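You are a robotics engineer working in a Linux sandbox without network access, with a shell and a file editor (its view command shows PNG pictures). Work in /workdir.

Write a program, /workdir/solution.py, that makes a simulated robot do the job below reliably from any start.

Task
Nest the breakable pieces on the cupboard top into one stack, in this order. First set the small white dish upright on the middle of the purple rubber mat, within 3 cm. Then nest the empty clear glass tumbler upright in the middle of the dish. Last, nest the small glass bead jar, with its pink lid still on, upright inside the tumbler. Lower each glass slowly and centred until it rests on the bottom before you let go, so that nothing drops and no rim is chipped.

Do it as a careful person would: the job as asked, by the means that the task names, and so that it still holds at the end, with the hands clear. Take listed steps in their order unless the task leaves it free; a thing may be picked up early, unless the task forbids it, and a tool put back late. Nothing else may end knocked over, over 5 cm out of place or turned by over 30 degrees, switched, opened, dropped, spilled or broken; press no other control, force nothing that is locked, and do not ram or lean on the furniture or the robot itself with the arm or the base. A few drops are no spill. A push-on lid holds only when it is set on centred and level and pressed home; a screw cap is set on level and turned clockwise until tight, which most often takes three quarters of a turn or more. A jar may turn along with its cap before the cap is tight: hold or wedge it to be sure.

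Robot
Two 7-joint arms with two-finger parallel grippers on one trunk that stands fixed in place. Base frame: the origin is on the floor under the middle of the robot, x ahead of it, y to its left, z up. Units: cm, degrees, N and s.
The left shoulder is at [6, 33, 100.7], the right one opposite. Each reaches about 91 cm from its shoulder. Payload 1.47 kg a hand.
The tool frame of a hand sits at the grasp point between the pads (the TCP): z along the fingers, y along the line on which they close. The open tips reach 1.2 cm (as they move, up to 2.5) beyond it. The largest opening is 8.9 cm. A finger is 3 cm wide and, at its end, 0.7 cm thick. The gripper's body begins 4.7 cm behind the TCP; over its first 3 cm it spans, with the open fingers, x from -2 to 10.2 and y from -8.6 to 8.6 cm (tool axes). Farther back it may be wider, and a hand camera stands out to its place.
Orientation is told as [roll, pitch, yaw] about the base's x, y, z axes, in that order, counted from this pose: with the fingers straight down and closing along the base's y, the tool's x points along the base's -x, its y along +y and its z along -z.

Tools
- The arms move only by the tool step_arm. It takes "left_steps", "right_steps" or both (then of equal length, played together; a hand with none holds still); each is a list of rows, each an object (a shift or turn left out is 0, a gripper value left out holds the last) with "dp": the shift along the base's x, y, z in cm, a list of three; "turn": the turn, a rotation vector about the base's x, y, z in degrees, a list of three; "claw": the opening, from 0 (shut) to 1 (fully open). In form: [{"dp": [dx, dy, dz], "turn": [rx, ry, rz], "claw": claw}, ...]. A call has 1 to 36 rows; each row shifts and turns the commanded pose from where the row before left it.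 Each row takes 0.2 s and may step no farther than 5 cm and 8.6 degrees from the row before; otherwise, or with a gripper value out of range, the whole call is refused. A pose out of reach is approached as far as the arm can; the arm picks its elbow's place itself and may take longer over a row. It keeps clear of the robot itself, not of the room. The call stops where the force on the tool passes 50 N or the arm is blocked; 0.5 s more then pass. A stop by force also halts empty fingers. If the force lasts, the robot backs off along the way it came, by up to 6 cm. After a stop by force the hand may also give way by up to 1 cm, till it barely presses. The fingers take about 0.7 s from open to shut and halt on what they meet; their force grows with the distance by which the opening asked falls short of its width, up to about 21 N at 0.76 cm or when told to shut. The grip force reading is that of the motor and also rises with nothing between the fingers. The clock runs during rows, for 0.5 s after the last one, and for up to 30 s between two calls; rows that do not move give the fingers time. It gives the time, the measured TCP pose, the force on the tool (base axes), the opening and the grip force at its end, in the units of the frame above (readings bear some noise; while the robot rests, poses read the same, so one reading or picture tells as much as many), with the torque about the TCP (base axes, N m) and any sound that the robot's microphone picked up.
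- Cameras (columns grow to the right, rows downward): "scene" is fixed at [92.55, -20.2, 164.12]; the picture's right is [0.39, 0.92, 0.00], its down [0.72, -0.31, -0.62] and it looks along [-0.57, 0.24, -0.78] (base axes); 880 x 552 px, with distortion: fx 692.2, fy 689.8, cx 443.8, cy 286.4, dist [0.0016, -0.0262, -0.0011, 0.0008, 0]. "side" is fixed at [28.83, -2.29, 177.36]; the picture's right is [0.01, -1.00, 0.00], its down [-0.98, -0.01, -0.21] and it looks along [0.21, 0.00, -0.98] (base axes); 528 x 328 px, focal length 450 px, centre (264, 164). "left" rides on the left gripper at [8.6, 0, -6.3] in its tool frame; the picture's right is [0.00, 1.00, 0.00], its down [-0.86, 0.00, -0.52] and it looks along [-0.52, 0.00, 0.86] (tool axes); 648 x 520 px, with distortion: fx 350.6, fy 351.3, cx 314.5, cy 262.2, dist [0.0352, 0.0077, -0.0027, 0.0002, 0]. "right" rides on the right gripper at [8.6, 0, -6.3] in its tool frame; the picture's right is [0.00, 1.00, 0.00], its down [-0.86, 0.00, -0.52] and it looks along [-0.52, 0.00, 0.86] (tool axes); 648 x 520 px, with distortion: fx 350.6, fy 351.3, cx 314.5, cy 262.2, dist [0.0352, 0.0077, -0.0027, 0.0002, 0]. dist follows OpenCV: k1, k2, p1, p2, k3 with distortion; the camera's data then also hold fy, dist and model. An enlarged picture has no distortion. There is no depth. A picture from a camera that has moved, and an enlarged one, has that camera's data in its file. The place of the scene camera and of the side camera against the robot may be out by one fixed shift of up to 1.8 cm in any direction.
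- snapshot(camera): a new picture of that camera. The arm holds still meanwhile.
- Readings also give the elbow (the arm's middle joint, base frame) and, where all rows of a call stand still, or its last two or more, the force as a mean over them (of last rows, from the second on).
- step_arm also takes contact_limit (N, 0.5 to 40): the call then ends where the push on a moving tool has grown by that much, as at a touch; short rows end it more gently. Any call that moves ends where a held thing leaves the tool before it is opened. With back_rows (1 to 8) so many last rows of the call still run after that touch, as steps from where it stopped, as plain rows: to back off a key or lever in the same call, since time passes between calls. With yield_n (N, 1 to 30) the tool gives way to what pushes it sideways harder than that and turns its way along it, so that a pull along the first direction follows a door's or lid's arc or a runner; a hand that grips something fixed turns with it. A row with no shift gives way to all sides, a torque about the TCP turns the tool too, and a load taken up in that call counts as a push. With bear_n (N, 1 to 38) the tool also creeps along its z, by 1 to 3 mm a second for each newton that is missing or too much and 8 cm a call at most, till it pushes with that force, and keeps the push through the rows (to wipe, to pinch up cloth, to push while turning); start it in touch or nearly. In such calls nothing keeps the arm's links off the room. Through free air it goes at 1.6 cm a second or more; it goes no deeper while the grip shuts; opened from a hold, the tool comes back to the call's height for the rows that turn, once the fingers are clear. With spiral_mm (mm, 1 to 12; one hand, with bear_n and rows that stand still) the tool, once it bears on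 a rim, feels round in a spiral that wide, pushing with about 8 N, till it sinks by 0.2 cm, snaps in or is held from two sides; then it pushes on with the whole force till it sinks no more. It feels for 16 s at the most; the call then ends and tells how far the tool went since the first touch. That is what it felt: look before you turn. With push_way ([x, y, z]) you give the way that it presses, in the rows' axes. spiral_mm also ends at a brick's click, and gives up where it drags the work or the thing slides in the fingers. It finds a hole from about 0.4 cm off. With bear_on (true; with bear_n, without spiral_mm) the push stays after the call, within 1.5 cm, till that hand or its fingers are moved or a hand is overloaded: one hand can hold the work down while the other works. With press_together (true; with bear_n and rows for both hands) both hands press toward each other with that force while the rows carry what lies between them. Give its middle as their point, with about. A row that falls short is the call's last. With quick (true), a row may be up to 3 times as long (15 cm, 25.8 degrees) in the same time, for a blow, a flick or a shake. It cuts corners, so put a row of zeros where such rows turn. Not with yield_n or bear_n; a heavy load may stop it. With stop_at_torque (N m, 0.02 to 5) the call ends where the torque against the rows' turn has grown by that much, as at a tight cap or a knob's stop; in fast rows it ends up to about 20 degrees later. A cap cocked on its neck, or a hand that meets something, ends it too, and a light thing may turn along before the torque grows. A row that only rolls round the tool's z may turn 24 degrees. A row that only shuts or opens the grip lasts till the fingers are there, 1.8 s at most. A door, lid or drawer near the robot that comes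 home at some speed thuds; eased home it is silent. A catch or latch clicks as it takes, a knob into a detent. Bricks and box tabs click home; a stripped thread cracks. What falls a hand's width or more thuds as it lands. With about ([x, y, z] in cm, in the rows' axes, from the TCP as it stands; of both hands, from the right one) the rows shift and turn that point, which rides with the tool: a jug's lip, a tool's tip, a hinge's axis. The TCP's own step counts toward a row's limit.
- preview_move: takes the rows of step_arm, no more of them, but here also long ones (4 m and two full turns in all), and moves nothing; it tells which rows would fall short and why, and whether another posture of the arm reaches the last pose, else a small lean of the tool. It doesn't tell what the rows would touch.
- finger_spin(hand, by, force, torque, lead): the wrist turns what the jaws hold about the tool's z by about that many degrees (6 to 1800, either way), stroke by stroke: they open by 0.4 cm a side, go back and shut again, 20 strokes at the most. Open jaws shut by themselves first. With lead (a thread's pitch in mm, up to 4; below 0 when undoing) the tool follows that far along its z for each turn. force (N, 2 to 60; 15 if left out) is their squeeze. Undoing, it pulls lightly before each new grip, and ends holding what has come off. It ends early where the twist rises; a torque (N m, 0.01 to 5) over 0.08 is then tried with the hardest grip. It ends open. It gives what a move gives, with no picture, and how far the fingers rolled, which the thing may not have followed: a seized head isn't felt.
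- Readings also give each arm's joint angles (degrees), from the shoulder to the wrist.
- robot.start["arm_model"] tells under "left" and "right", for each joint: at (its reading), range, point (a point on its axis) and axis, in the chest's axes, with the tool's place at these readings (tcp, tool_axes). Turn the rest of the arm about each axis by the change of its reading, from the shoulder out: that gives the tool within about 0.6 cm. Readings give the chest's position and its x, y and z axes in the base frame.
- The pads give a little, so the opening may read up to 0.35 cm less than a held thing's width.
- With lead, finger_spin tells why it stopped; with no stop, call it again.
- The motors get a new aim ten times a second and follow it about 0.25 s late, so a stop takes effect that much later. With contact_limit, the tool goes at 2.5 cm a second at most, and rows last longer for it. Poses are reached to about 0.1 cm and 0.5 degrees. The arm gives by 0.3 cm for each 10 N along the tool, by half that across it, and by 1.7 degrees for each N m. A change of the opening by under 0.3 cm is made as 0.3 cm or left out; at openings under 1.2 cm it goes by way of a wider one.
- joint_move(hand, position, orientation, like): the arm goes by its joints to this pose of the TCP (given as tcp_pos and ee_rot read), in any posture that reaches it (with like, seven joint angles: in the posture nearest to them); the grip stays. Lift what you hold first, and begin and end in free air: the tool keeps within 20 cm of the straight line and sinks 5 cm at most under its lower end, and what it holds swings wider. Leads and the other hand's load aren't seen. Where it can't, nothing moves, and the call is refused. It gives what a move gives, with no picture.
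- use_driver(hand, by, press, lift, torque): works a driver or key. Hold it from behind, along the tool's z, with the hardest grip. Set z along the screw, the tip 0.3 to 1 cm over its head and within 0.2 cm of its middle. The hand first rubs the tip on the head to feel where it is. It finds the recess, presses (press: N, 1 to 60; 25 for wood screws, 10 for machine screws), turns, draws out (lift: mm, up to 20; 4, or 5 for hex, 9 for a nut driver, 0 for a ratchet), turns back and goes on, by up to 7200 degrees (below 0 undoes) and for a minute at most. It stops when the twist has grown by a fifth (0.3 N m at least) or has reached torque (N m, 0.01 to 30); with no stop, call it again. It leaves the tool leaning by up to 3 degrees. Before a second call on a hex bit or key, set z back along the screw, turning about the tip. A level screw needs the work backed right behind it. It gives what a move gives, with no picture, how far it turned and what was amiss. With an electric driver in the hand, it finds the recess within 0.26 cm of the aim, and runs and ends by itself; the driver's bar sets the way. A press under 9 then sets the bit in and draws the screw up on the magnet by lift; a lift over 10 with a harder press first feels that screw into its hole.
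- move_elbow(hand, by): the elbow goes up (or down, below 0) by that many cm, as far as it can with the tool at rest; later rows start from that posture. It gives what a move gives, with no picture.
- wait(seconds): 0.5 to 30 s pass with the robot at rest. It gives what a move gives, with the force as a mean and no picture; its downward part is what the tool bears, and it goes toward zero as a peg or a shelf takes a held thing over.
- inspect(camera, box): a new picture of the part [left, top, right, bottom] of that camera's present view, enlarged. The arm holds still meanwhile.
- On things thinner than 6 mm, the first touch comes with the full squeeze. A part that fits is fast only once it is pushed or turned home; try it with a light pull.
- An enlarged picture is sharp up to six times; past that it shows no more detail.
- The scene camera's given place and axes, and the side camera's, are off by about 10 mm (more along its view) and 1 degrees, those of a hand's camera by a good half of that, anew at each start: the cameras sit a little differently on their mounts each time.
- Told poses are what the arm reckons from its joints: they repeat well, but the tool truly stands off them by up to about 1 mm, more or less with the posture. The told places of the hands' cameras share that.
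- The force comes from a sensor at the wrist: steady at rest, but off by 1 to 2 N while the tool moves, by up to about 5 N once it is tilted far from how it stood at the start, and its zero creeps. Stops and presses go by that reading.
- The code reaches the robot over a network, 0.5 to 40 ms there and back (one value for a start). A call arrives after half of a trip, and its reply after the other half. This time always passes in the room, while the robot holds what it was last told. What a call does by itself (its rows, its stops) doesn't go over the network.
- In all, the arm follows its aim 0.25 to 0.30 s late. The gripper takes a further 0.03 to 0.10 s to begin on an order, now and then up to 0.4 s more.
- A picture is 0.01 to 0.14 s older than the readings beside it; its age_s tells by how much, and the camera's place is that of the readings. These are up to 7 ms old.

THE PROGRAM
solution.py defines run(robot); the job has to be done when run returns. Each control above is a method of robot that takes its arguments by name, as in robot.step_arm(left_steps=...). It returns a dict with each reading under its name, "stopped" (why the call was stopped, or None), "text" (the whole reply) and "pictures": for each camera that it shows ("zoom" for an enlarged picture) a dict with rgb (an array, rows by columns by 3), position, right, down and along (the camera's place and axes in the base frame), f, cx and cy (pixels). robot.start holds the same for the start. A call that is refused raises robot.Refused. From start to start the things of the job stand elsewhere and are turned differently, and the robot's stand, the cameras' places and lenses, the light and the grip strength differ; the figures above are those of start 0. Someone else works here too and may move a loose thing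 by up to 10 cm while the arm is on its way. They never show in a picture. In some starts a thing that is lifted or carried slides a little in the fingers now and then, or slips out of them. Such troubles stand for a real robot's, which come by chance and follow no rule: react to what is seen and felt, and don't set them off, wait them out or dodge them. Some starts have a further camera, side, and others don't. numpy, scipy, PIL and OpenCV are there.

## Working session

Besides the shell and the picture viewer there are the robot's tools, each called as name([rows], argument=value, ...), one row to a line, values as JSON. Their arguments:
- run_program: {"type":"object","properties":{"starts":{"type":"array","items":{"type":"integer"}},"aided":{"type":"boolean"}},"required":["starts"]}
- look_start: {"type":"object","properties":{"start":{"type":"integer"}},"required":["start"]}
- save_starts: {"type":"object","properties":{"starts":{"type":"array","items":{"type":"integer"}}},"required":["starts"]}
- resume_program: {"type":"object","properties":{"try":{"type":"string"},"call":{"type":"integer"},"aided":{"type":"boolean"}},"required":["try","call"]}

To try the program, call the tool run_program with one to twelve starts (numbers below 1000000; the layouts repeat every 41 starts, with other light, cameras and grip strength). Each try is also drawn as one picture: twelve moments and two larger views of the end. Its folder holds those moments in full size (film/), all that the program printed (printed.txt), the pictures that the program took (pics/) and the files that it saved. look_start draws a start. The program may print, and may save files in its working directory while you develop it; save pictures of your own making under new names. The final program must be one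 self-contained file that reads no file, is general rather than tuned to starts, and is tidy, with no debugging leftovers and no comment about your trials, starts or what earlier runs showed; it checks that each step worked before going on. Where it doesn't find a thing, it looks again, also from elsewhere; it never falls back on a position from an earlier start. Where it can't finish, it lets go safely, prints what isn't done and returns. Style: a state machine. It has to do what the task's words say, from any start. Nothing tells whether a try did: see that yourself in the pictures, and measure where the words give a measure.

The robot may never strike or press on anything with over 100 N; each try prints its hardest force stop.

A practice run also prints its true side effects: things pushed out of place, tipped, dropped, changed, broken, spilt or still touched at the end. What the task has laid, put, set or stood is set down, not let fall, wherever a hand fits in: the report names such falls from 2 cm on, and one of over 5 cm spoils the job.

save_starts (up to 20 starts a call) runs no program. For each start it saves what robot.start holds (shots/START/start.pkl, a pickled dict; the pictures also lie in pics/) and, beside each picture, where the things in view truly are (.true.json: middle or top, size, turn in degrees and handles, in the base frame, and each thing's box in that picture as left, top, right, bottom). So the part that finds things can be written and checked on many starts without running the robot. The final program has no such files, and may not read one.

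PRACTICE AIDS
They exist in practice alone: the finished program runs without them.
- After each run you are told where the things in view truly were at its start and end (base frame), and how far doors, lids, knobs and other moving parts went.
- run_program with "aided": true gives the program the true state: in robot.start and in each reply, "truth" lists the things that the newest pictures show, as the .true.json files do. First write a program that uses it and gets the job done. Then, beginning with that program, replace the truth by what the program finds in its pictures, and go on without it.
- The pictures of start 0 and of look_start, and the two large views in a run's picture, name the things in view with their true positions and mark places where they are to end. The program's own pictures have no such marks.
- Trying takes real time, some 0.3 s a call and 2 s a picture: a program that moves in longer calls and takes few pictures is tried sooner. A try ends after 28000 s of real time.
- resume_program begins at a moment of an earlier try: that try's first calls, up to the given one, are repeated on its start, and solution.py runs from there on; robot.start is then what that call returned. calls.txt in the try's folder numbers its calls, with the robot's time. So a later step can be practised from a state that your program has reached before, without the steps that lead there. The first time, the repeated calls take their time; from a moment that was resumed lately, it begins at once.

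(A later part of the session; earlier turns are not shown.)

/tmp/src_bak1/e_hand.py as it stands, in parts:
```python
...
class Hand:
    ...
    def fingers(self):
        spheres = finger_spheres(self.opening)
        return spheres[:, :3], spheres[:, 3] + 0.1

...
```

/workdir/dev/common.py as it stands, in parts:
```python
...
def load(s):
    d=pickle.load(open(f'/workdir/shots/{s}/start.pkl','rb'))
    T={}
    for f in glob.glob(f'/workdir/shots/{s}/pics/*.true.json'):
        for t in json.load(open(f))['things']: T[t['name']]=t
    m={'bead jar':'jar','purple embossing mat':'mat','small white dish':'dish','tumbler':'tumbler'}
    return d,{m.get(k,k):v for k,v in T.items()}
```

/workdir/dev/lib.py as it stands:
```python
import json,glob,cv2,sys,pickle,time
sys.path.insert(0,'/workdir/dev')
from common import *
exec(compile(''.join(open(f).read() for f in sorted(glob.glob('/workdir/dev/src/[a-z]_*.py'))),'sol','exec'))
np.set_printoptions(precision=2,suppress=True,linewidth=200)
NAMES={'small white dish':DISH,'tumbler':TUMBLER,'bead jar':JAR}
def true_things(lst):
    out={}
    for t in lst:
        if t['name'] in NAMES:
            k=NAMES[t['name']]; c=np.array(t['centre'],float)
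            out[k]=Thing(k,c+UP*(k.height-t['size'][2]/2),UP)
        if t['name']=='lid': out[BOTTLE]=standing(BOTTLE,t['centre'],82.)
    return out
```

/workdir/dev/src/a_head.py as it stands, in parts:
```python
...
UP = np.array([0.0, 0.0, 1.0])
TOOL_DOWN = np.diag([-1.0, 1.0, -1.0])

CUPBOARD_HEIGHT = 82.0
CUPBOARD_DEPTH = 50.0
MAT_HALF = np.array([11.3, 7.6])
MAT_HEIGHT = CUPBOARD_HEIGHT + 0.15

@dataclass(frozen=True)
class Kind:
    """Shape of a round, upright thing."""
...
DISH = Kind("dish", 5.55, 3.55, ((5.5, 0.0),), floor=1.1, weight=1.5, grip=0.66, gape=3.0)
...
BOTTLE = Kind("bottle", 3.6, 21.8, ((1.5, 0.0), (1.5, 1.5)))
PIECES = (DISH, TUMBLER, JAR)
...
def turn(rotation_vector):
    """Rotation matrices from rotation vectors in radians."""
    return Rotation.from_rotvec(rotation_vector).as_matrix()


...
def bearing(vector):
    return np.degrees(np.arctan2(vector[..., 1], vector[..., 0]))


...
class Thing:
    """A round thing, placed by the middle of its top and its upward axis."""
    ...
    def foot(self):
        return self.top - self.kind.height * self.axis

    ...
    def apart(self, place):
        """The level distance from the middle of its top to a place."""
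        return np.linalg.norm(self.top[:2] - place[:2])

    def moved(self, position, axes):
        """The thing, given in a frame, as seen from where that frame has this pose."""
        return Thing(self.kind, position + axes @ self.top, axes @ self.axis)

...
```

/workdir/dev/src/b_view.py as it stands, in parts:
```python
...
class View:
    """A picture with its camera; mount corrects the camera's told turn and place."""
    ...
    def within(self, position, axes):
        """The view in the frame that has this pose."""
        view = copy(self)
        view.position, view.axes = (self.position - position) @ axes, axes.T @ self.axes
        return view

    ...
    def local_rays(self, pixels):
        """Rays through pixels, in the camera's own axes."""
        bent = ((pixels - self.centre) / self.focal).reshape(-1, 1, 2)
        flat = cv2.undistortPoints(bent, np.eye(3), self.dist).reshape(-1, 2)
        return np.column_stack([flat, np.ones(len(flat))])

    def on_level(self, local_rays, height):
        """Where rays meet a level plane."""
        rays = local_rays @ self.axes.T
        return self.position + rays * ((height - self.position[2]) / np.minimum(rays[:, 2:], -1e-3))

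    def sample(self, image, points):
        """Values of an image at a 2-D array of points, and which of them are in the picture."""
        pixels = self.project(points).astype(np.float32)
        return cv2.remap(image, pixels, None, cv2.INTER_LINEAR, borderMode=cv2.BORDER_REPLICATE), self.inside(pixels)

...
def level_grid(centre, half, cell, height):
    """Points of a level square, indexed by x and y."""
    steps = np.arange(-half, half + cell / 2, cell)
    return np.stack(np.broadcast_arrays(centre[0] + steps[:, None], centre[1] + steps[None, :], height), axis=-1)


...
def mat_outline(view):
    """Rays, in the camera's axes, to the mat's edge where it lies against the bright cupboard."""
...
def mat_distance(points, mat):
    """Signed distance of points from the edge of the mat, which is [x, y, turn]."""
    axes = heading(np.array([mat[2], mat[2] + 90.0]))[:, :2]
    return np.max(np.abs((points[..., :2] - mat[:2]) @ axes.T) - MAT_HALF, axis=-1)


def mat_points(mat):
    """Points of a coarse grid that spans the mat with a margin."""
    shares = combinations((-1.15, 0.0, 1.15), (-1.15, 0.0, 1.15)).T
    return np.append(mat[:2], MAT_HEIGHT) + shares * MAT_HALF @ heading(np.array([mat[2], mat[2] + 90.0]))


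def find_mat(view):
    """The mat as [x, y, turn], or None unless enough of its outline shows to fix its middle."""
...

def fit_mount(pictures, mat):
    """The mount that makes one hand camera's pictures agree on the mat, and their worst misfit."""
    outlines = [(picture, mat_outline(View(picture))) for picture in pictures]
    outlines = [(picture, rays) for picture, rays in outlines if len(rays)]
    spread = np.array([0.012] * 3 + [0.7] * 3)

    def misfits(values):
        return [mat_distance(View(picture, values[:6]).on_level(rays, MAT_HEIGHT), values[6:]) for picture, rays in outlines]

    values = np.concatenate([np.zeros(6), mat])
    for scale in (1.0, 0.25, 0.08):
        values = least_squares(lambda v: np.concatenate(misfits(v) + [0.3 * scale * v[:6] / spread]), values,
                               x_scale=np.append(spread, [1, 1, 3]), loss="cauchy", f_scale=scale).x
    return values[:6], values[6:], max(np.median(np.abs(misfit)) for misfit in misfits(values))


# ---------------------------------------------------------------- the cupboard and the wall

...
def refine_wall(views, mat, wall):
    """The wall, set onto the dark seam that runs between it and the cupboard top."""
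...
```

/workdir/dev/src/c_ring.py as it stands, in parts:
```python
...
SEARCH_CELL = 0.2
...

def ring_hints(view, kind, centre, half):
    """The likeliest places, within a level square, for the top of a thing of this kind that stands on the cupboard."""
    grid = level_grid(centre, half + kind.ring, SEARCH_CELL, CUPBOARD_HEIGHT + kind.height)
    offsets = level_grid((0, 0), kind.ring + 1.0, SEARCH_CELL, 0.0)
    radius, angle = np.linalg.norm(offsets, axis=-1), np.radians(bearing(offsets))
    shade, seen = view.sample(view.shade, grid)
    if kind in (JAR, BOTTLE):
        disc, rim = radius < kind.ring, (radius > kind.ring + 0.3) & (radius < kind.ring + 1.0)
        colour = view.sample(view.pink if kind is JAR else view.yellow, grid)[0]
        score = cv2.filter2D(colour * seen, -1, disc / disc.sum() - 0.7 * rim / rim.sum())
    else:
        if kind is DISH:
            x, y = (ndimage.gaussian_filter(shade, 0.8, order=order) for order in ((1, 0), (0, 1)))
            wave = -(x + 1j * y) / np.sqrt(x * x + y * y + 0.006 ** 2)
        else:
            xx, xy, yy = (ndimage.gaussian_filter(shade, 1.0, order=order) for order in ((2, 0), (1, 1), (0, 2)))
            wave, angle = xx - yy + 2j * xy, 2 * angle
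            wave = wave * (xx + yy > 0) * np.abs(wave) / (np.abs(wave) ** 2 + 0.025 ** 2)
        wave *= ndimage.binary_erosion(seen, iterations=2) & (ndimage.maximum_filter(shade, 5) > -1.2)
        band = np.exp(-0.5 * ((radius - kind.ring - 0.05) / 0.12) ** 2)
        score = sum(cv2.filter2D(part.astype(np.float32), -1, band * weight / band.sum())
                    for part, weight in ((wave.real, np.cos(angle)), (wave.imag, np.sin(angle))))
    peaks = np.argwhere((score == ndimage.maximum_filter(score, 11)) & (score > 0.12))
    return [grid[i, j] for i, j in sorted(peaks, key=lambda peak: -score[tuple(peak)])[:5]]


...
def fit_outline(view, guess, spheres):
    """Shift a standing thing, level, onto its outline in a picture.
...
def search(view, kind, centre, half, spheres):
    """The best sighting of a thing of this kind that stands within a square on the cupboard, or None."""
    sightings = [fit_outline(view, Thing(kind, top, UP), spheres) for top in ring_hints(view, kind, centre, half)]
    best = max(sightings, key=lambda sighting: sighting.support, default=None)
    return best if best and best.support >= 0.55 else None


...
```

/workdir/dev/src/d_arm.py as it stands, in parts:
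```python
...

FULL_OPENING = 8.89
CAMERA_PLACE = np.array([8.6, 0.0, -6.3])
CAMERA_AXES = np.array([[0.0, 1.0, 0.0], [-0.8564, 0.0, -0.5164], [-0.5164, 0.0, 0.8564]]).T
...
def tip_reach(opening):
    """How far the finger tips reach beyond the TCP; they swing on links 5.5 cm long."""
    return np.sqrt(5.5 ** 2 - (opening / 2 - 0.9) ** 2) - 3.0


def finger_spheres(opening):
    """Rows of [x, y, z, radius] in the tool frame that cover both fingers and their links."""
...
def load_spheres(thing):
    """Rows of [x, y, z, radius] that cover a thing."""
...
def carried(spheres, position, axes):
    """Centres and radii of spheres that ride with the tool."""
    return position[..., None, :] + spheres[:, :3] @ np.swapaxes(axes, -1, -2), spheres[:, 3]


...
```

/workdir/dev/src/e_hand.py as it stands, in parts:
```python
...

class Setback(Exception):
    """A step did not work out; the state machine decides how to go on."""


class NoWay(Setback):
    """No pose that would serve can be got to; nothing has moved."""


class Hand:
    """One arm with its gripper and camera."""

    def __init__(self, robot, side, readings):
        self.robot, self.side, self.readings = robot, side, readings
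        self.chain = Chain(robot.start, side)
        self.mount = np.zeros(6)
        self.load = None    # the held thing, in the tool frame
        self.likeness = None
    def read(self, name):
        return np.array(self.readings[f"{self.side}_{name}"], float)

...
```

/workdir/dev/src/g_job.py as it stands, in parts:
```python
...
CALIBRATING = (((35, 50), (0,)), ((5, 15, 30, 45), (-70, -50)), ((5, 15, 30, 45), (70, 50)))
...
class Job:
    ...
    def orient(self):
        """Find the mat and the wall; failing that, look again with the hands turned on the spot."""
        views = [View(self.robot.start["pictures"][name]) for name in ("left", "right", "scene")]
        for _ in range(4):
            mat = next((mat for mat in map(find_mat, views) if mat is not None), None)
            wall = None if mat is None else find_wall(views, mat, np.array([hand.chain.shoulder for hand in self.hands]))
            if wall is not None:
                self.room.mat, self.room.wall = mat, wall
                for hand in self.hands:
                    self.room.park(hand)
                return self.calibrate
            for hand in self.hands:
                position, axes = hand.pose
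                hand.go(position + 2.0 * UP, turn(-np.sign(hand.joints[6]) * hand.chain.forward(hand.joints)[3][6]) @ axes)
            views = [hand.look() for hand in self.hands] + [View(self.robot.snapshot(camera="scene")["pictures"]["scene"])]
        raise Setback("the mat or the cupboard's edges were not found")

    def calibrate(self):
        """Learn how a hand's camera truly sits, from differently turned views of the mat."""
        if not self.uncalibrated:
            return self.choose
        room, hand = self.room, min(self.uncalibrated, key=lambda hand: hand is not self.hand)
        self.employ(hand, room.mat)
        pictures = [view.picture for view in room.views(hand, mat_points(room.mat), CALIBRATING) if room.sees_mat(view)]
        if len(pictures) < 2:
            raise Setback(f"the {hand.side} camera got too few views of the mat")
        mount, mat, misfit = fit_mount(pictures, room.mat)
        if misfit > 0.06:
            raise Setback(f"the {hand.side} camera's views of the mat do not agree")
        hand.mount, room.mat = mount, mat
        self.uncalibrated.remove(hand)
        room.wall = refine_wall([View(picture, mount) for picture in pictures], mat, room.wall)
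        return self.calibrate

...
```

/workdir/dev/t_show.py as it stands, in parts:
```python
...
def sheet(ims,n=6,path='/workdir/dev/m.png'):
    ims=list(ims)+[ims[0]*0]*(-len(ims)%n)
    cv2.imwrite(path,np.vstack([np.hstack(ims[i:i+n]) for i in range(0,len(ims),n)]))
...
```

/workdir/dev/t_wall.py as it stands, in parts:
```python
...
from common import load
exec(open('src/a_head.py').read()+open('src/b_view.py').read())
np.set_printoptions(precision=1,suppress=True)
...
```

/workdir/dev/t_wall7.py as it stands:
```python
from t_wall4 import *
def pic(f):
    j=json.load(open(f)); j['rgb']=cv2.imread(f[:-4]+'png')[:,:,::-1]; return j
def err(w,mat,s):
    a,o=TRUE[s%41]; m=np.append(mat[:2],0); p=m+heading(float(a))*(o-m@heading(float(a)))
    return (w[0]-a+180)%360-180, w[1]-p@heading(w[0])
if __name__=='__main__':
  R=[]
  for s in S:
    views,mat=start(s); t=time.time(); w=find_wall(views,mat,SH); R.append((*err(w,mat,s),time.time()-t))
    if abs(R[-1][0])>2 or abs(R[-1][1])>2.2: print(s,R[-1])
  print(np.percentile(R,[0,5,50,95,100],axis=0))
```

View /workdir/dev/m.png

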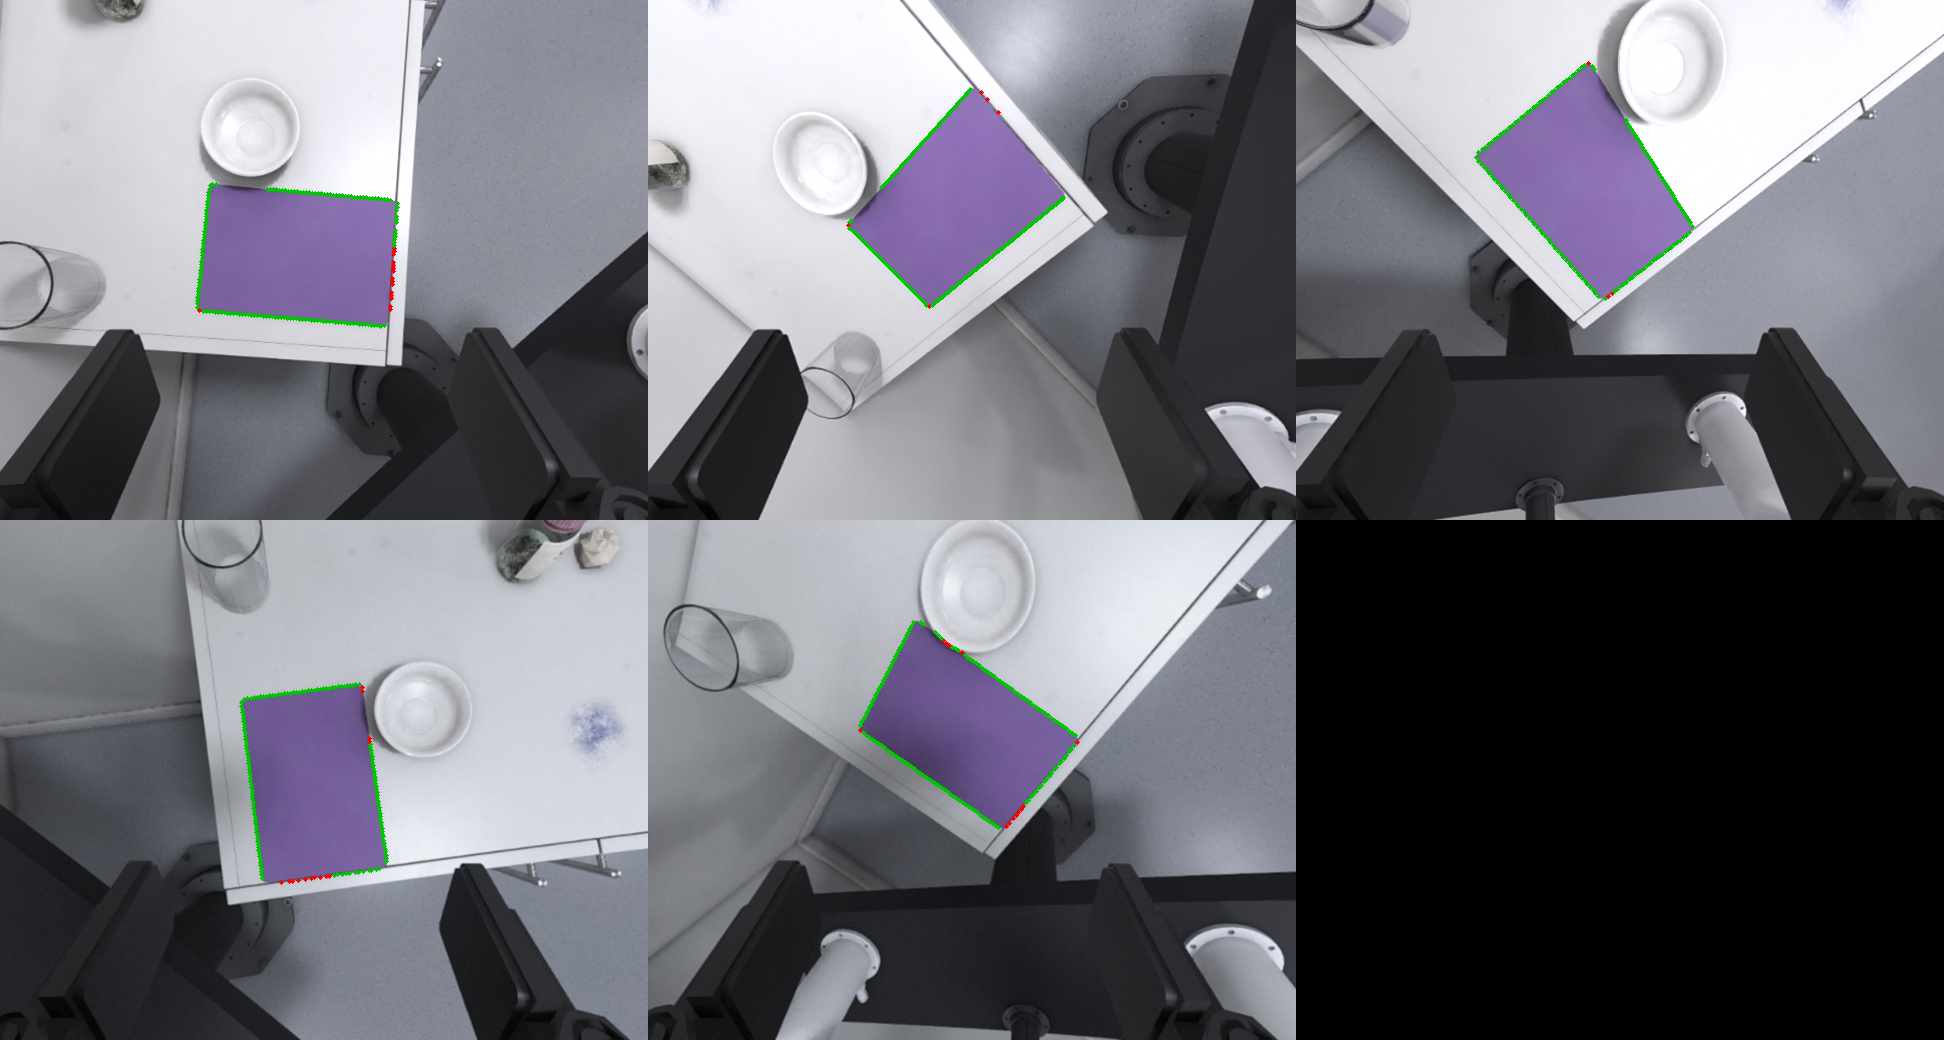

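```bash
cd /workdir/dev; cat > t_fing.py <<'E'
from t_wall7 import *
from t_show import sheet
def cal_sets():
    for run in sorted(glob.glob('../runs/0*/shots.pkl')):
        run=run[:-10]
        if int(run[8:11])<17: continue
        sh=pickle.load(open(run+'/shots.pkl','rb'))
        if len(sh)>60: continue
        mat=None
        for side in('left','right'):
            F=sorted(glob.glob(f'{run}/pics/*_{side}.json'))[1:4]
            yield run,side,[pic(f) for f in F],[s for s in sh if s['side']==side]
def finger_outline(pictures):
    views=[View(p) for p in pictures]
    black = np.max([view.shade for view in views], axis=0) < -1.0
    rows=np.arange(len(black)); middle=black.shape[1]//2
    px=np.vstack([np.column_stack([middle+sign*(np.argmax(black[:,middle::sign],axis=1)-0.5),rows])[black[:,middle::sign].any(axis=1)] for sign in(-1,1)])
    return views[0].local_rays(px),px
def on_pads(rays,mount):
    eye=CAMERA_PLACE+CAMERA_AXES@mount[3:]; r=rays@(CAMERA_AXES@turn(mount[:3])).T
    return eye+r*((np.sign(r[:,1:2])*FULL_OPENING/2-eye[1])/r[:,1:2])
if __name__=='__main__':
    im=np.full((900,900,3),255,np.uint8); C=[]; ims=[]
    for run,side,P,sh in cal_sets():
        m0=find_mat(View(P[0])); m,mat,mis=fit_mount(P,m0 if m0 is not None else find_mat(View(P[1])))
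        rays,px=finger_outline(P); q=on_pads(rays,m); C.append((run,side,m,mat))
        k=(np.abs(q[:,0])<4.4)&(q[:,2]>-5.9)&(q[:,2]<2.9)
        im[((3-q[k,2])*100).astype(int),((q[k,0]+4.5)*100).astype(int)]=(0,0,255) if side=='left' else (255,0,0)
        if len(C)%14==1:
            g=(np.clip(np.max([View(p).shade for p in P],axis=0)/2.5+1,0,1)*255).astype(np.uint8); g=cv2.cvtColor(g,8)
            for x,y in px: g[int(y),int(x)]=(0,0,255)
            ims.append(g[260:])
    pickle.dump(C,open('/tmp/cals.pkl','wb'))
    for x in range(9): cv2.line(im,(50+x*100,0),(50+x*100,900),(200,200,200)); cv2.line(im,(0,x*100),(900,x*100),(200,200,200))
    cv2.imwrite('m1.png',im); sheet(ims,3); print(len(C),np.mean([c[2] for c in C],0),np.std([c[2] for c in C],0)*[57,57,57,1,1,1],tip_reach(8.89))
E
timeout 570 python t_fing.py
```

```text
86 [ 0.   -0.    0.   -0.03  0.04 -0.02] [0.35 0.36 0.37 0.38 0.39 0.65] 1.205112959243782
```

View /workdir/dev/m.png

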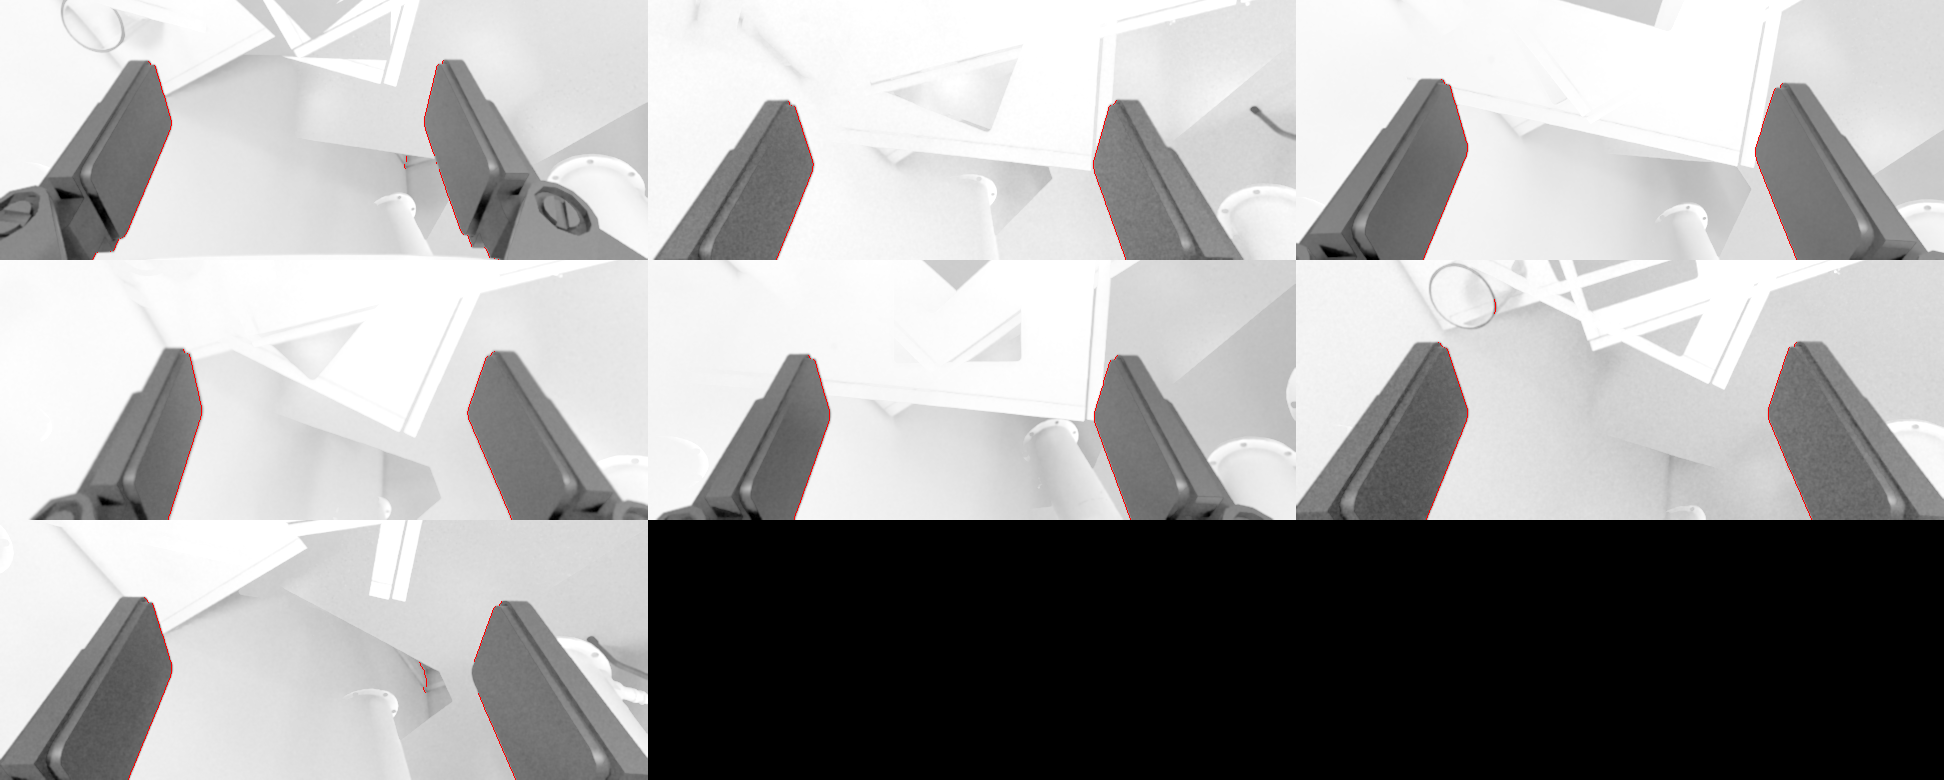

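View /workdir/dev/m1.png

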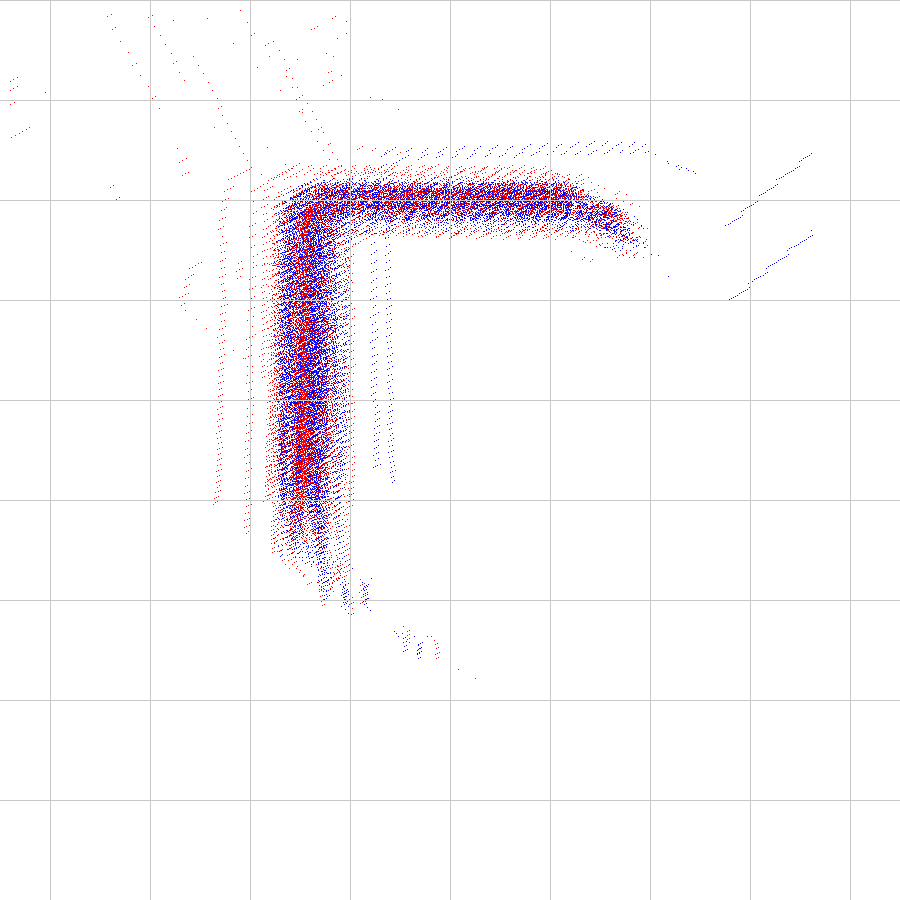

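```bash
cd /workdir/dev; cat > t_fing2.py <<'E'
from t_fing import *
PAD=np.array([-1.45,1.0])
def pad_outline(views):
    black = np.max([view.shade for view in views], axis=0) < -1.0
    rows, middle = np.arange(len(black) // 2, len(black), 3), black.shape[1] // 2
    pixels = [[middle + side * (np.argmax(black[row, middle::side]) - 0.5), row] for side in (-1, 1) for row in rows if black[row, middle::side].any()]
    return views[0].local_rays(np.array(pixels))
def pad_distance(rays,mount):
    q=on_pads(rays,mount); return np.maximum(PAD[0]-q[:,0],q[:,2]-PAD[1])
def fit2(pictures, mat, w):
    outlines = [(picture, mat_outline(View(picture))) for picture in pictures]
    outlines = [(picture, rays) for picture, rays in outlines if len(rays)]
    pads=pad_outline([View(p) for p in pictures])
    spread = np.array([0.012] * 3 + [0.7] * 3)
    def misfits(values):
        return [mat_distance(View(picture, values[:6]).on_level(rays, MAT_HEIGHT), values[6:]) for picture, rays in outlines]+[w*pad_distance(pads,values[:6])]
    values = np.concatenate([np.zeros(6), mat])
    for scale in (1.0, 0.25, 0.08):
        values = least_squares(lambda v: np.concatenate(misfits(v) + [0.3 * scale * v[:6] / spread]), values,
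                               x_scale=np.append(spread, [1, 1, 3]), loss="cauchy", f_scale=scale).x
    return values[:6], values[6:], [np.median(np.abs(misfit)) for misfit in misfits(values)]
C=pickle.load(open('/tmp/cals.pkl','rb')); R={}; M=[]
for (run,side,P,sh),c in zip(cal_sets(),C):
    ms={'old':c[2]}
    for w in (0.3,1.0):
        ms[w],_,mis=fit2(P,c[3],w)
    M.append((max(mis[:-1]),mis[-1]))
    for s in sh:
        T=true_things(s['truth'] or []); T.pop(BOTTLE,None)
        if s['load'] and s['state']!='centre' or s['state'] in('grip',): continue
        sp=finger_spheres(s['opening'])
        if s['load']:
            k={x.name:x for x in PIECES}[s['load'][0]]; sp=np.vstack([sp,load_spheres(Thing(k,*s['load'][1:]))]); T.pop(k,None)
        for name,m in ms.items():
            v=View(s['pic'],m)
            for k,th in T.items():
                f=fit_outline(v,th,carried(sp,*s['pose'])); d=np.linalg.norm(v.position-th.top)
                if f.support>.55 and d<42: R.setdefault((k.name,'near' if d<25 else 'mid',str(name)),[]).append(f.thing.apart(th.top))
for k,r in sorted(R.items()): print(k,len(r),np.percentile(r,[50,90,97,100]))
print(np.percentile(M,[50,90,100],axis=0)*10)
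E
timeout 580 python t_fing2.py
```

```text
('dish', 'mid', '0.3') 173 [0.11 0.2  0.26 0.31]
('dish', 'mid', '1.0') 173 [0.11 0.2  0.25 0.3 ]
('dish', 'mid', 'old') 174 [0.11 0.22 0.28 0.44]
('dish', 'near', '0.3') 116 [0.11 0.22 0.28 1.07]
('dish', 'near', '1.0') 118 [0.1  0.22 0.3  1.06]
('dish', 'near', 'old') 117 [0.12 0.28 0.38 1.08]
('jar', 'mid', '0.3') 61 [0.12 0.22 0.27 0.3 ]
('jar', 'mid', '1.0') 61 [0.11 0.22 0.27 0.29]
('jar', 'mid', 'old') 61 [0.12 0.26 0.31 0.55]
('jar', 'near', '0.3') 92 [0.11 0.2  0.31 0.38]
('jar', 'near', '1.0') 92 [0.12 0.19 0.29 0.36]
('jar', 'near', 'old') 92 [0.14 0.24 0.41 0.64]
('tumbler', 'mid', '0.3') 97 [0.12 0.23 0.29 0.32]
('tumbler', 'mid', '1.0') 97 [0.11 0.23 0.27 0.31]
('tumbler', 'mid', 'old') 97 [0.14 0.23 0.3  0.38]
('tumbler', 'near', '0.3') 92 [0.1  0.24 0.32 0.34]
('tumbler', 'near', '1.0') 92 [0.1  0.23 0.31 0.33]
('tumbler', 'near', 'old') 92 [0.13 0.32 0.36 0.48]
[[0.15 0.19]
 [0.24 0.28]
 [0.35 0.36]]
```

```bash
cd /workdir/dev; python - <<'E'
p='src/b_view.py'; s=open(p).read()
a=s.index('def fit_mount'); b=s.index('# ---------------------------------------------------------------- the cupboard and the wall')
s=s[:a]+'''def pad_outline(views):
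    """Rays, in a hand camera's axes, to the inner edges of the open fingers, which are black in all of its pictures."""
    black = np.max([view.shade for view in views], axis=0) < -1.0
    middle = black.shape[1] // 2
    pixels = [(middle + side * (np.argmax(black[row, middle::side]) - 0.5), row) for side in (-1, 1)
              for row in range(len(black) // 2, len(black), 3) if black[row, middle::side].any()]
    if len(pixels) < 20:
        raise Setback("the fingers do not show in the pictures")
    return views[0].local_rays(np.array(pixels))


def pad_distance(view, local_rays):
    """Signed distance from the open pads' edge at which rays, of a view in the tool frame, meet the pads' planes."""
    rays = local_rays @ view.axes.T
    points = view.position + rays * (np.sign(rays[:, 1:2]) * FULL_OPENING / 2 - view.position[1]) / rays[:, 1:2]
    return np.maximum(PAD_CORNER[0] - points[:, 0], points[:, 2] - PAD_CORNER[1])


def fit_mount(views, last_pose, mat):
    """The mount that makes a hand camera's views agree on the mat, far off, and on the pads, close by.

    Gives the mount, the mat and the worst misfit.
    """
    outlines = [(view.picture, mat_outline(view)) for view in views]
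    outlines = [(picture, rays) for picture, rays in outlines if len(rays)]
    if len(outlines) < 2:
        raise Setback("there are too few views of the mat")
    pads, spread = pad_outline(views), np.array([0.012] * 3 + [0.7] * 3)

    def misfits(values):
        on_mat = [mat_distance(View(picture, values[:6]).on_level(rays, MAT_HEIGHT), values[6:]) for picture, rays in outlines]
        return on_mat + [pad_distance(View(views[-1].picture, values[:6]).within(*last_pose), pads)]

    values = np.concatenate([np.zeros(6), mat])
    for scale in (1.0, 0.25, 0.08):
        values = least_squares(lambda v: np.concatenate(misfits(v) + [0.3 * scale * v[:6] / spread]), values,
                               x_scale=np.append(spread, [1, 1, 3]), loss="cauchy", f_scale=scale).x
    return values[:6], values[6:], max(np.median(np.abs(misfit)) for misfit in misfits(values))


'''+s[b:]
open(p,'w').write(s)

p='src/a_head.py'; s=open(p).read()
s=s.replace('''TOOL_DOWN = np.diag([-1.0, 1.0, -1.0])
''','''TOOL_DOWN = np.diag([-1.0, 1.0, -1.0])
FULL_OPENING = 8.89
PAD_CORNER = (-1.45, 1.0)   # x and z, in the tool frame, of the open pads' corner that is farthest from the camera
''')
s=s.replace('''@dataclass(frozen=True)
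class Kind:''','''class Setback(Exception):
    """A step did not work out; the state machine decides how to go on."""


class NoWay(Setback):
    """No pose that would serve can be got to; nothing has moved."""


@dataclass(frozen=True)
class Kind:''')
open(p,'w').write(s)
p='src/d_arm.py'; s=open(p).read()
s=s.replace('FULL_OPENING = 8.89\n',''); open(p,'w').write(s)
p='src/e_hand.py'; s=open(p).read()
a=s.index('class Setback'); b=s.index('class Hand:')
s=s[:a]+s[b:]; open(p,'w').write(s)
p='src/g_job.py'; s=open(p).read()
a=s.index('        pictures = [view.picture for view in room.views'); b=s.index('        return self.calibrate\n\n    def survey')
s=s[:a]+'''        views = list(room.views(hand, mat_points(room.mat), CALIBRATING))
        if not any(map(room.sees_mat, views)):
            raise Setback(f"the {hand.side} camera does not see the mat")
        mount, mat, misfit = fit_mount(views, hand.pose, room.mat)
        if misfit > 0.07:
            raise Setback(f"the {hand.side} camera's views do not agree")
        hand.mount, room.mat = mount, mat
        self.uncalibrated.remove(hand)
        room.wall = refine_wall([View(view.picture, mount) for view in views], mat, room.wall)
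'''+s[b:]
s=s.replace('from differently turned views of the mat."""','from differently turned views of the mat and from its own fingers."""')
open(p,'w').write(s)
E
cat > t_hint.py <<'E'
from t_show import *
def hints(view, centre, half, mode):
    kind=DISH
    grid = level_grid(centre, half + kind.ring, SEARCH_CELL, CUPBOARD_HEIGHT + kind.height)
    offsets = level_grid((0, 0), kind.ring + 1.0, SEARCH_CELL, 0.0)
    radius, angle = np.linalg.norm(offsets, axis=-1), np.radians(bearing(offsets))
    shade, seen = view.sample(view.shade, grid)
    x, y = (ndimage.gaussian_filter(shade, 0.8, order=order) for order in ((1, 0), (0, 1)))
    ok=ndimage.binary_erosion(seen, iterations=2) & (ndimage.maximum_filter(shade, 5) > -1.2)
    band = np.exp(-0.5 * ((radius - kind.ring - 0.05) / 0.12) ** 2)
    def sc(wave,angle): return sum(cv2.filter2D(part.astype(np.float32), -1, band * weight / band.sum()) for part, weight in (((wave*ok).real, np.cos(angle)), ((wave*ok).imag, np.sin(angle))))
    w=-(x + 1j * y) / np.sqrt(x * x + y * y + 0.006 ** 2); w2=(x+1j*y)**2/(x*x+y*y+.003**2)
    a,b,c=sc(w,angle),sc(w*w,2*angle),sc(w2,2*angle); out={}
    for name,score in dict(signed=a,unsigned=b,uns3=c,both=(a+b)/2,both3=(a+c)/2,mix=(a+2*c)/3).items():
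        peaks = np.argwhere((score == ndimage.maximum_filter(score, 11)) & (score > 0.05))
        peaks=sorted(peaks, key=lambda peak: -score[tuple(peak)])[:30]
        out[name]=[(grid[i, j],score[i,j]) for i, j in peaks]
    return out
R={}
for run in sorted(glob.glob('../runs/0*/shots.pkl')):
  if int(run[8:11])<17: continue
  S=pickle.load(open(run,'rb'))[:30]; T={}
  for s in S:
    T=true_things(s['truth'] or [])
    if DISH not in T or s['load'] or s['state']=='grip' or s['state']=='verify' and s['n']>95: continue
    v=View(s['pic'],s['mount']); f=fit_outline(v,T[DISH],carried(finger_spheres(s['opening']),*s['pose']))
    if f.support<.55: continue
    for name,h in hints(v,T[DISH].top+[3,2,0],35.,0).items():
        r=next(((i,sc) for i,(p,sc) in enumerate(h) if f.thing.apart(p)<.7),(30,0)); R.setdefault(name,[]).append(r)
for k,r in R.items():
    r=np.array(r); print(k,len(r),[(n,int((r[:,0]>=n).sum())) for n in(1,3,5,10,30)],np.percentile(r[:,1],[0,1,5,50]))
E
timeout 580 python t_hint.py
```

```text
signed 253 [(1, 62), (3, 48), (5, 37), (10, 27), (30, 20)] [0.   0.   0.   0.76]
unsigned 253 [(1, 95), (3, 80), (5, 80), (10, 80), (30, 80)] [0.  0.  0.  0.7]
uns3 253 [(1, 89), (3, 76), (5, 76), (10, 76), (30, 76)] [0.   0.   0.   0.73]
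both 253 [(1, 10), (3, 1), (5, 0), (10, 0), (30, 0)] [0.34 0.36 0.43 0.74]
both3 253 [(1, 11), (3, 0), (5, 0), (10, 0), (30, 0)] [0.36 0.38 0.46 0.75]
mix 253 [(1, 6), (3, 0), (5, 0), (10, 0), (30, 0)] [0.4  0.46 0.49 0.75]
```

```bash
cd /workdir/dev; python - <<'E'
p='src/c_ring.py'; s=open(p).read()
a=s.index('        if kind is DISH:\n            x, y = (ndimage'); b=s.index('    peaks = np.argwhere')
s=s[:a]+'''        usable = ndimage.binary_erosion(seen, iterations=2) & (ndimage.maximum_filter(shade, 5) > -1.2)
        band = np.exp(-0.5 * ((radius - kind.ring - 0.05) / 0.12) ** 2)
        score = sum(cv2.filter2D((part * usable).astype(np.float32), -1, band * weight(order * angle) / band.sum())
                    for wave, order in rim_waves(shade, kind) for part, weight in ((wave.real, np.cos), (wave.imag, np.sin)))
'''+s[b:]
s=s.replace('''def ring_hints(view''','''def rim_waves(shade, kind):
    """Complex fields whose phase goes round so many times along a rim: a dish's edge, or a tumbler's dark line."""
    if kind is DISH:
        slope = sum(part * ndimage.gaussian_filter(shade, 0.8, order=order) for part, order in ((1, (1, 0)), (1j, (0, 1))))
        return (-slope / np.hypot(np.abs(slope), 0.006) / 3, 1), (2 * (slope / np.hypot(np.abs(slope), 0.003)) ** 2 / 3, 2)
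    xx, xy, yy = (ndimage.gaussian_filter(shade, 1.0, order=order) for order in ((2, 0), (1, 1), (0, 2)))
    bend = xx - yy + 2j * xy
    return ((bend * (xx + yy > 0) * np.abs(bend) / (np.abs(bend) ** 2 + 0.025 ** 2), 2),)


def ring_hints(view''')
open(p,'w').write(s)
E
sed -n 1,40p src/c_ring.py
cat > t_search.py <<'E'
from t_show import *
R={}; rng=np.random.default_rng(1)
for run in sorted(glob.glob('../runs/0*/shots.pkl')):
  if int(run[8:11])<17: continue
  S=pickle.load(open(run,'rb'))[:30]
  for s in S:
    T=true_things(s['truth'] or []); T.pop(BOTTLE,None)
    if s['load'] or s['state'] in('grip','verify'): continue
    v=View(s['pic'],s['mount']); sp=carried(finger_spheres(s['opening']),*s['pose'])
    for k in PIECES:
        if k not in T: 
            f=search(v,k,[65,0],65.,sp); R.setdefault((k.name,'absent'),[]).append(f is not None)
            if f: print('FALSE?',run,s['n'],k.name,f.thing.top,f.support)
            continue
        if T[k].foot[2]>82.5: continue
        f=fit_outline(v,T[k],sp)
        g=search(v,k,[65,0],65.,sp)
        if g and g.thing.apart(T[k].top)>.7: print('WRONG',run,s['n'],k.name,g.thing.top-T[k].top,g.support)
        if f.support<.6: continue
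        R.setdefault((k.name,'present'),[]).append(g is not None)
for k,r in R.items(): print(k,len(r),np.sum(r))
E
timeout 580 python t_search.py
```

```text
# ---------------------------------------------------------------- round things

SEARCH_CELL = 0.2
SPOKES = 96


def rim_waves(shade, kind):
    """Complex fields whose phase goes round so many times along a rim: a dish's edge, or a tumbler's dark line."""
    if kind is DISH:
        slope = sum(part * ndimage.gaussian_filter(shade, 0.8, order=order) for part, order in ((1, (1, 0)), (1j, (0, 1))))
        return (-slope / np.hypot(np.abs(slope), 0.006) / 3, 1), (2 * (slope / np.hypot(np.abs(slope), 0.003)) ** 2 / 3, 2)
    xx, xy, yy = (ndimage.gaussian_filter(shade, 1.0, order=order) for order in ((2, 0), (1, 1), (0, 2)))
    bend = xx - yy + 2j * xy
    return ((bend * (xx + yy > 0) * np.abs(bend) / (np.abs(bend) ** 2 + 0.025 ** 2), 2),)


def ring_hints(view, kind, centre, half):
    """The likeliest places, within a level square, for the top of a thing of this kind that stands on the cupboard."""
    grid = level_grid(centre, half + kind.ring, SEARCH_CELL, CUPBOARD_HEIGHT + kind.height)
    offsets = level_grid((0, 0), kind.ring + 1.0, SEARCH_CELL, 0.0)
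    radius, angle = np.linalg.norm(offsets, axis=-1), np.radians(bearing(offsets))
    shade, seen = view.sample(view.shade, grid)
    if kind in (JAR, BOTTLE):
        disc, rim = radius < kind.ring, (radius > kind.ring + 0.3) & (radius < kind.ring + 1.0)
        colour = view.sample(view.pink if kind is JAR else view.yellow, grid)[0]
        score = cv2.filter2D(colour * seen, -1, disc / disc.sum() - 0.7 * rim / rim.sum())
    else:
        usable = ndimage.binary_erosion(seen, iterations=2) & (ndimage.maximum_filter(shade, 5) > -1.2)
        band = np.exp(-0.5 * ((radius - kind.ring - 0.05) / 0.12) ** 2)
        score = sum(cv2.filter2D((part * usable).astype(np.float32), -1, band * weight(order * angle) / band.sum())
                    for wave, order in rim_waves(shade, kind) for part, weight in ((wave.real, np.cos), (wave.imag, np.sin)))
    peaks = np.argwhere((score == ndimage.maximum_filter(score, 11)) & (score > 0.12))
    return [grid[i, j] for i, j in sorted(peaks, key=lambda peak: -score[tuple(peak)])[:5]]


def hidden(eye, points, centres, radii):
    """Which points (..., P, 3) lie behind one of the spheres (..., K, 3) as seen from an eye (..., 3)."""
    sight = points - eye[..., None, :]
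    length = np.linalg.norm(sight, axis=-1, keepdims=True)
    spheres = centres - eye[..., None, :]
WRONG ../runs/017_start47/shots.pkl 72 dish [19.85 12.38 -0.1 ] 0.78125
WRONG ../runs/017_start58/shots.pkl 75 dish [24.42 17.45 -0.1 ] 0.875
WRONG ../runs/017_start62/shots.pkl 41 dish [0.08 1.07 0.  ] 0.71875
WRONG ../runs/017_start70/shots.pkl 75 dish [ 22.51 -12.41  -0.1 ] 0.8229166666666666
WRONG ../runs/017_start74/shots.pkl 75 dish [34.34 12.44 -0.1 ] 0.9270833333333334
WRONG ../runs/018_start100/shots.pkl 75 dish [19.38 25.43 -0.1 ] 1.0
WRONG ../runs/018_start101/shots.pkl 90 dish [15.16  8.56 -0.1 ] 0.9270833333333334
WRONG ../runs/018_start102/shots.pkl 75 dish [16.66  4.98 -0.1 ] 0.6145833333333334
WRONG ../runs/018_start102/shots.pkl 77 dish [14.74  5.38 -0.1 ] 0.59375
WRONG ../runs/018_start102/shots.pkl 147 dish [17.85  2.7  -0.1 ] 0.7083333333333334
WRONG ../runs/018_start104/shots.pkl 72 dish [ 8.32 23.71 -0.1 ] 0.8541666666666666
WRONG ../runs/018_start105/shots.pkl 75 dish [35.17 -5.42 -0.1 ] 1.0
WRONG ../runs/018_start106/shots.pkl 75 dish [ 7.56 18.43 -0.1 ] 0.8854166666666666
WRONG ../runs/018_start94/shots.pkl 101 dish [17.97 19.25 -0.1 ] 0.6354166666666666
WRONG ../runs/018_start94/shots.pkl 103 dish [17.47 18.35 -0.1 ] 1.0
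WRONG ../runs/018_start95/shots.pkl 72 dish [22.78  6.98 -0.1 ] 1.0
WRONG ../runs/018_start96/shots.pkl 70 dish [16.93 18.28 -0.1 ] 1.0
WRONG ../runs/018_start98/shots.pkl 75 dish [15.4  28.03 -0.1 ] 0.9895833333333334
WRONG ../runs/018_start99/shots.pkl 75 dish [23.82 16.72 -0.1 ] 0.8229166666666666
WRONG ../runs/024_start1003/shots.pkl 75 dish [15.06  8.78 -0.1 ] 0.90625
WRONG ../runs/024_start1007/shots.pkl 75 dish [35.61 -5.22 -0.1 ] 0.65625
WRONG ../runs/024_start1008/shots.pkl 75 dish [ 7.83 18.25 -0.1 ] 0.6458333333333334
WRONG ../runs/024_start1012/shots.pkl 72 dish [19.6 16.2 -0.1] 0.9895833333333334
WRONG ../runs/024_start1043/shots.pkl 75 dish [19.63 25.34 -0.1 ] 1.0
WRONG ../runs/024_start1045/shots.pkl 75 dish [16.67  5.05 -0.1 ] 0.8229166666666666
WRONG ../runs/024_start1052/shots.pkl 75 dish [ 3.2  15.51 -0.1 ] 0.8541666666666666
WRONG ../runs/024_start1053/shots.pkl 72 dish [11.69 21.79 -0.1 ] 0.6979166666666666
WRONG ../runs/024_start1077/shots.pkl 79 dish [ 9.13 20.77 -0.1 ] 0.5520833333333334
WRONG ../runs/024_start94/shots.pkl 88 dish [18.45 19.02 -0.1 ] 0.6875
WRONG ../runs/024_start94/shots.pkl 90 dish [17.69 18.35 -0.1 ] 1.0
WRONG ../runs/025_start1050/shots.pkl 75 dish [25.    9.75 -0.1 ] 0.6041666666666666
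WRONG ../runs/025_start1051/shots.pkl 75 dish [15.76 18.86 -0.1 ] 0.7916666666666666
WRONG ../runs/025_start1057/shots.pkl 82 dish [14.58 11.26 -0.1 ] 0.5625
WRONG ../runs/025_start1060/shots.pkl 72 dish [12.9  16.01 -0.1 ] 0.9583333333333334
WRONG ../runs/025_start1064/shots.pkl 72 dish [28.45 19.95 -0.1 ] 0.9895833333333334
WRONG ../runs/025_start1065/shots.pkl 72 dish [22.46 11.17 -0.1 ] 0.84375
WRONG ../runs/025_start1094/shots.pkl 76 dish [19.92 16.4  -0.1 ] 0.6145833333333334
WRONG ../runs/025_start23/shots.pkl 94 dish [35.28 -5.41 -0.1 ] 1.0
('dish', 'present') 200 200
('tumbler', 'present') 166 166
('jar', 'present') 179 177
```

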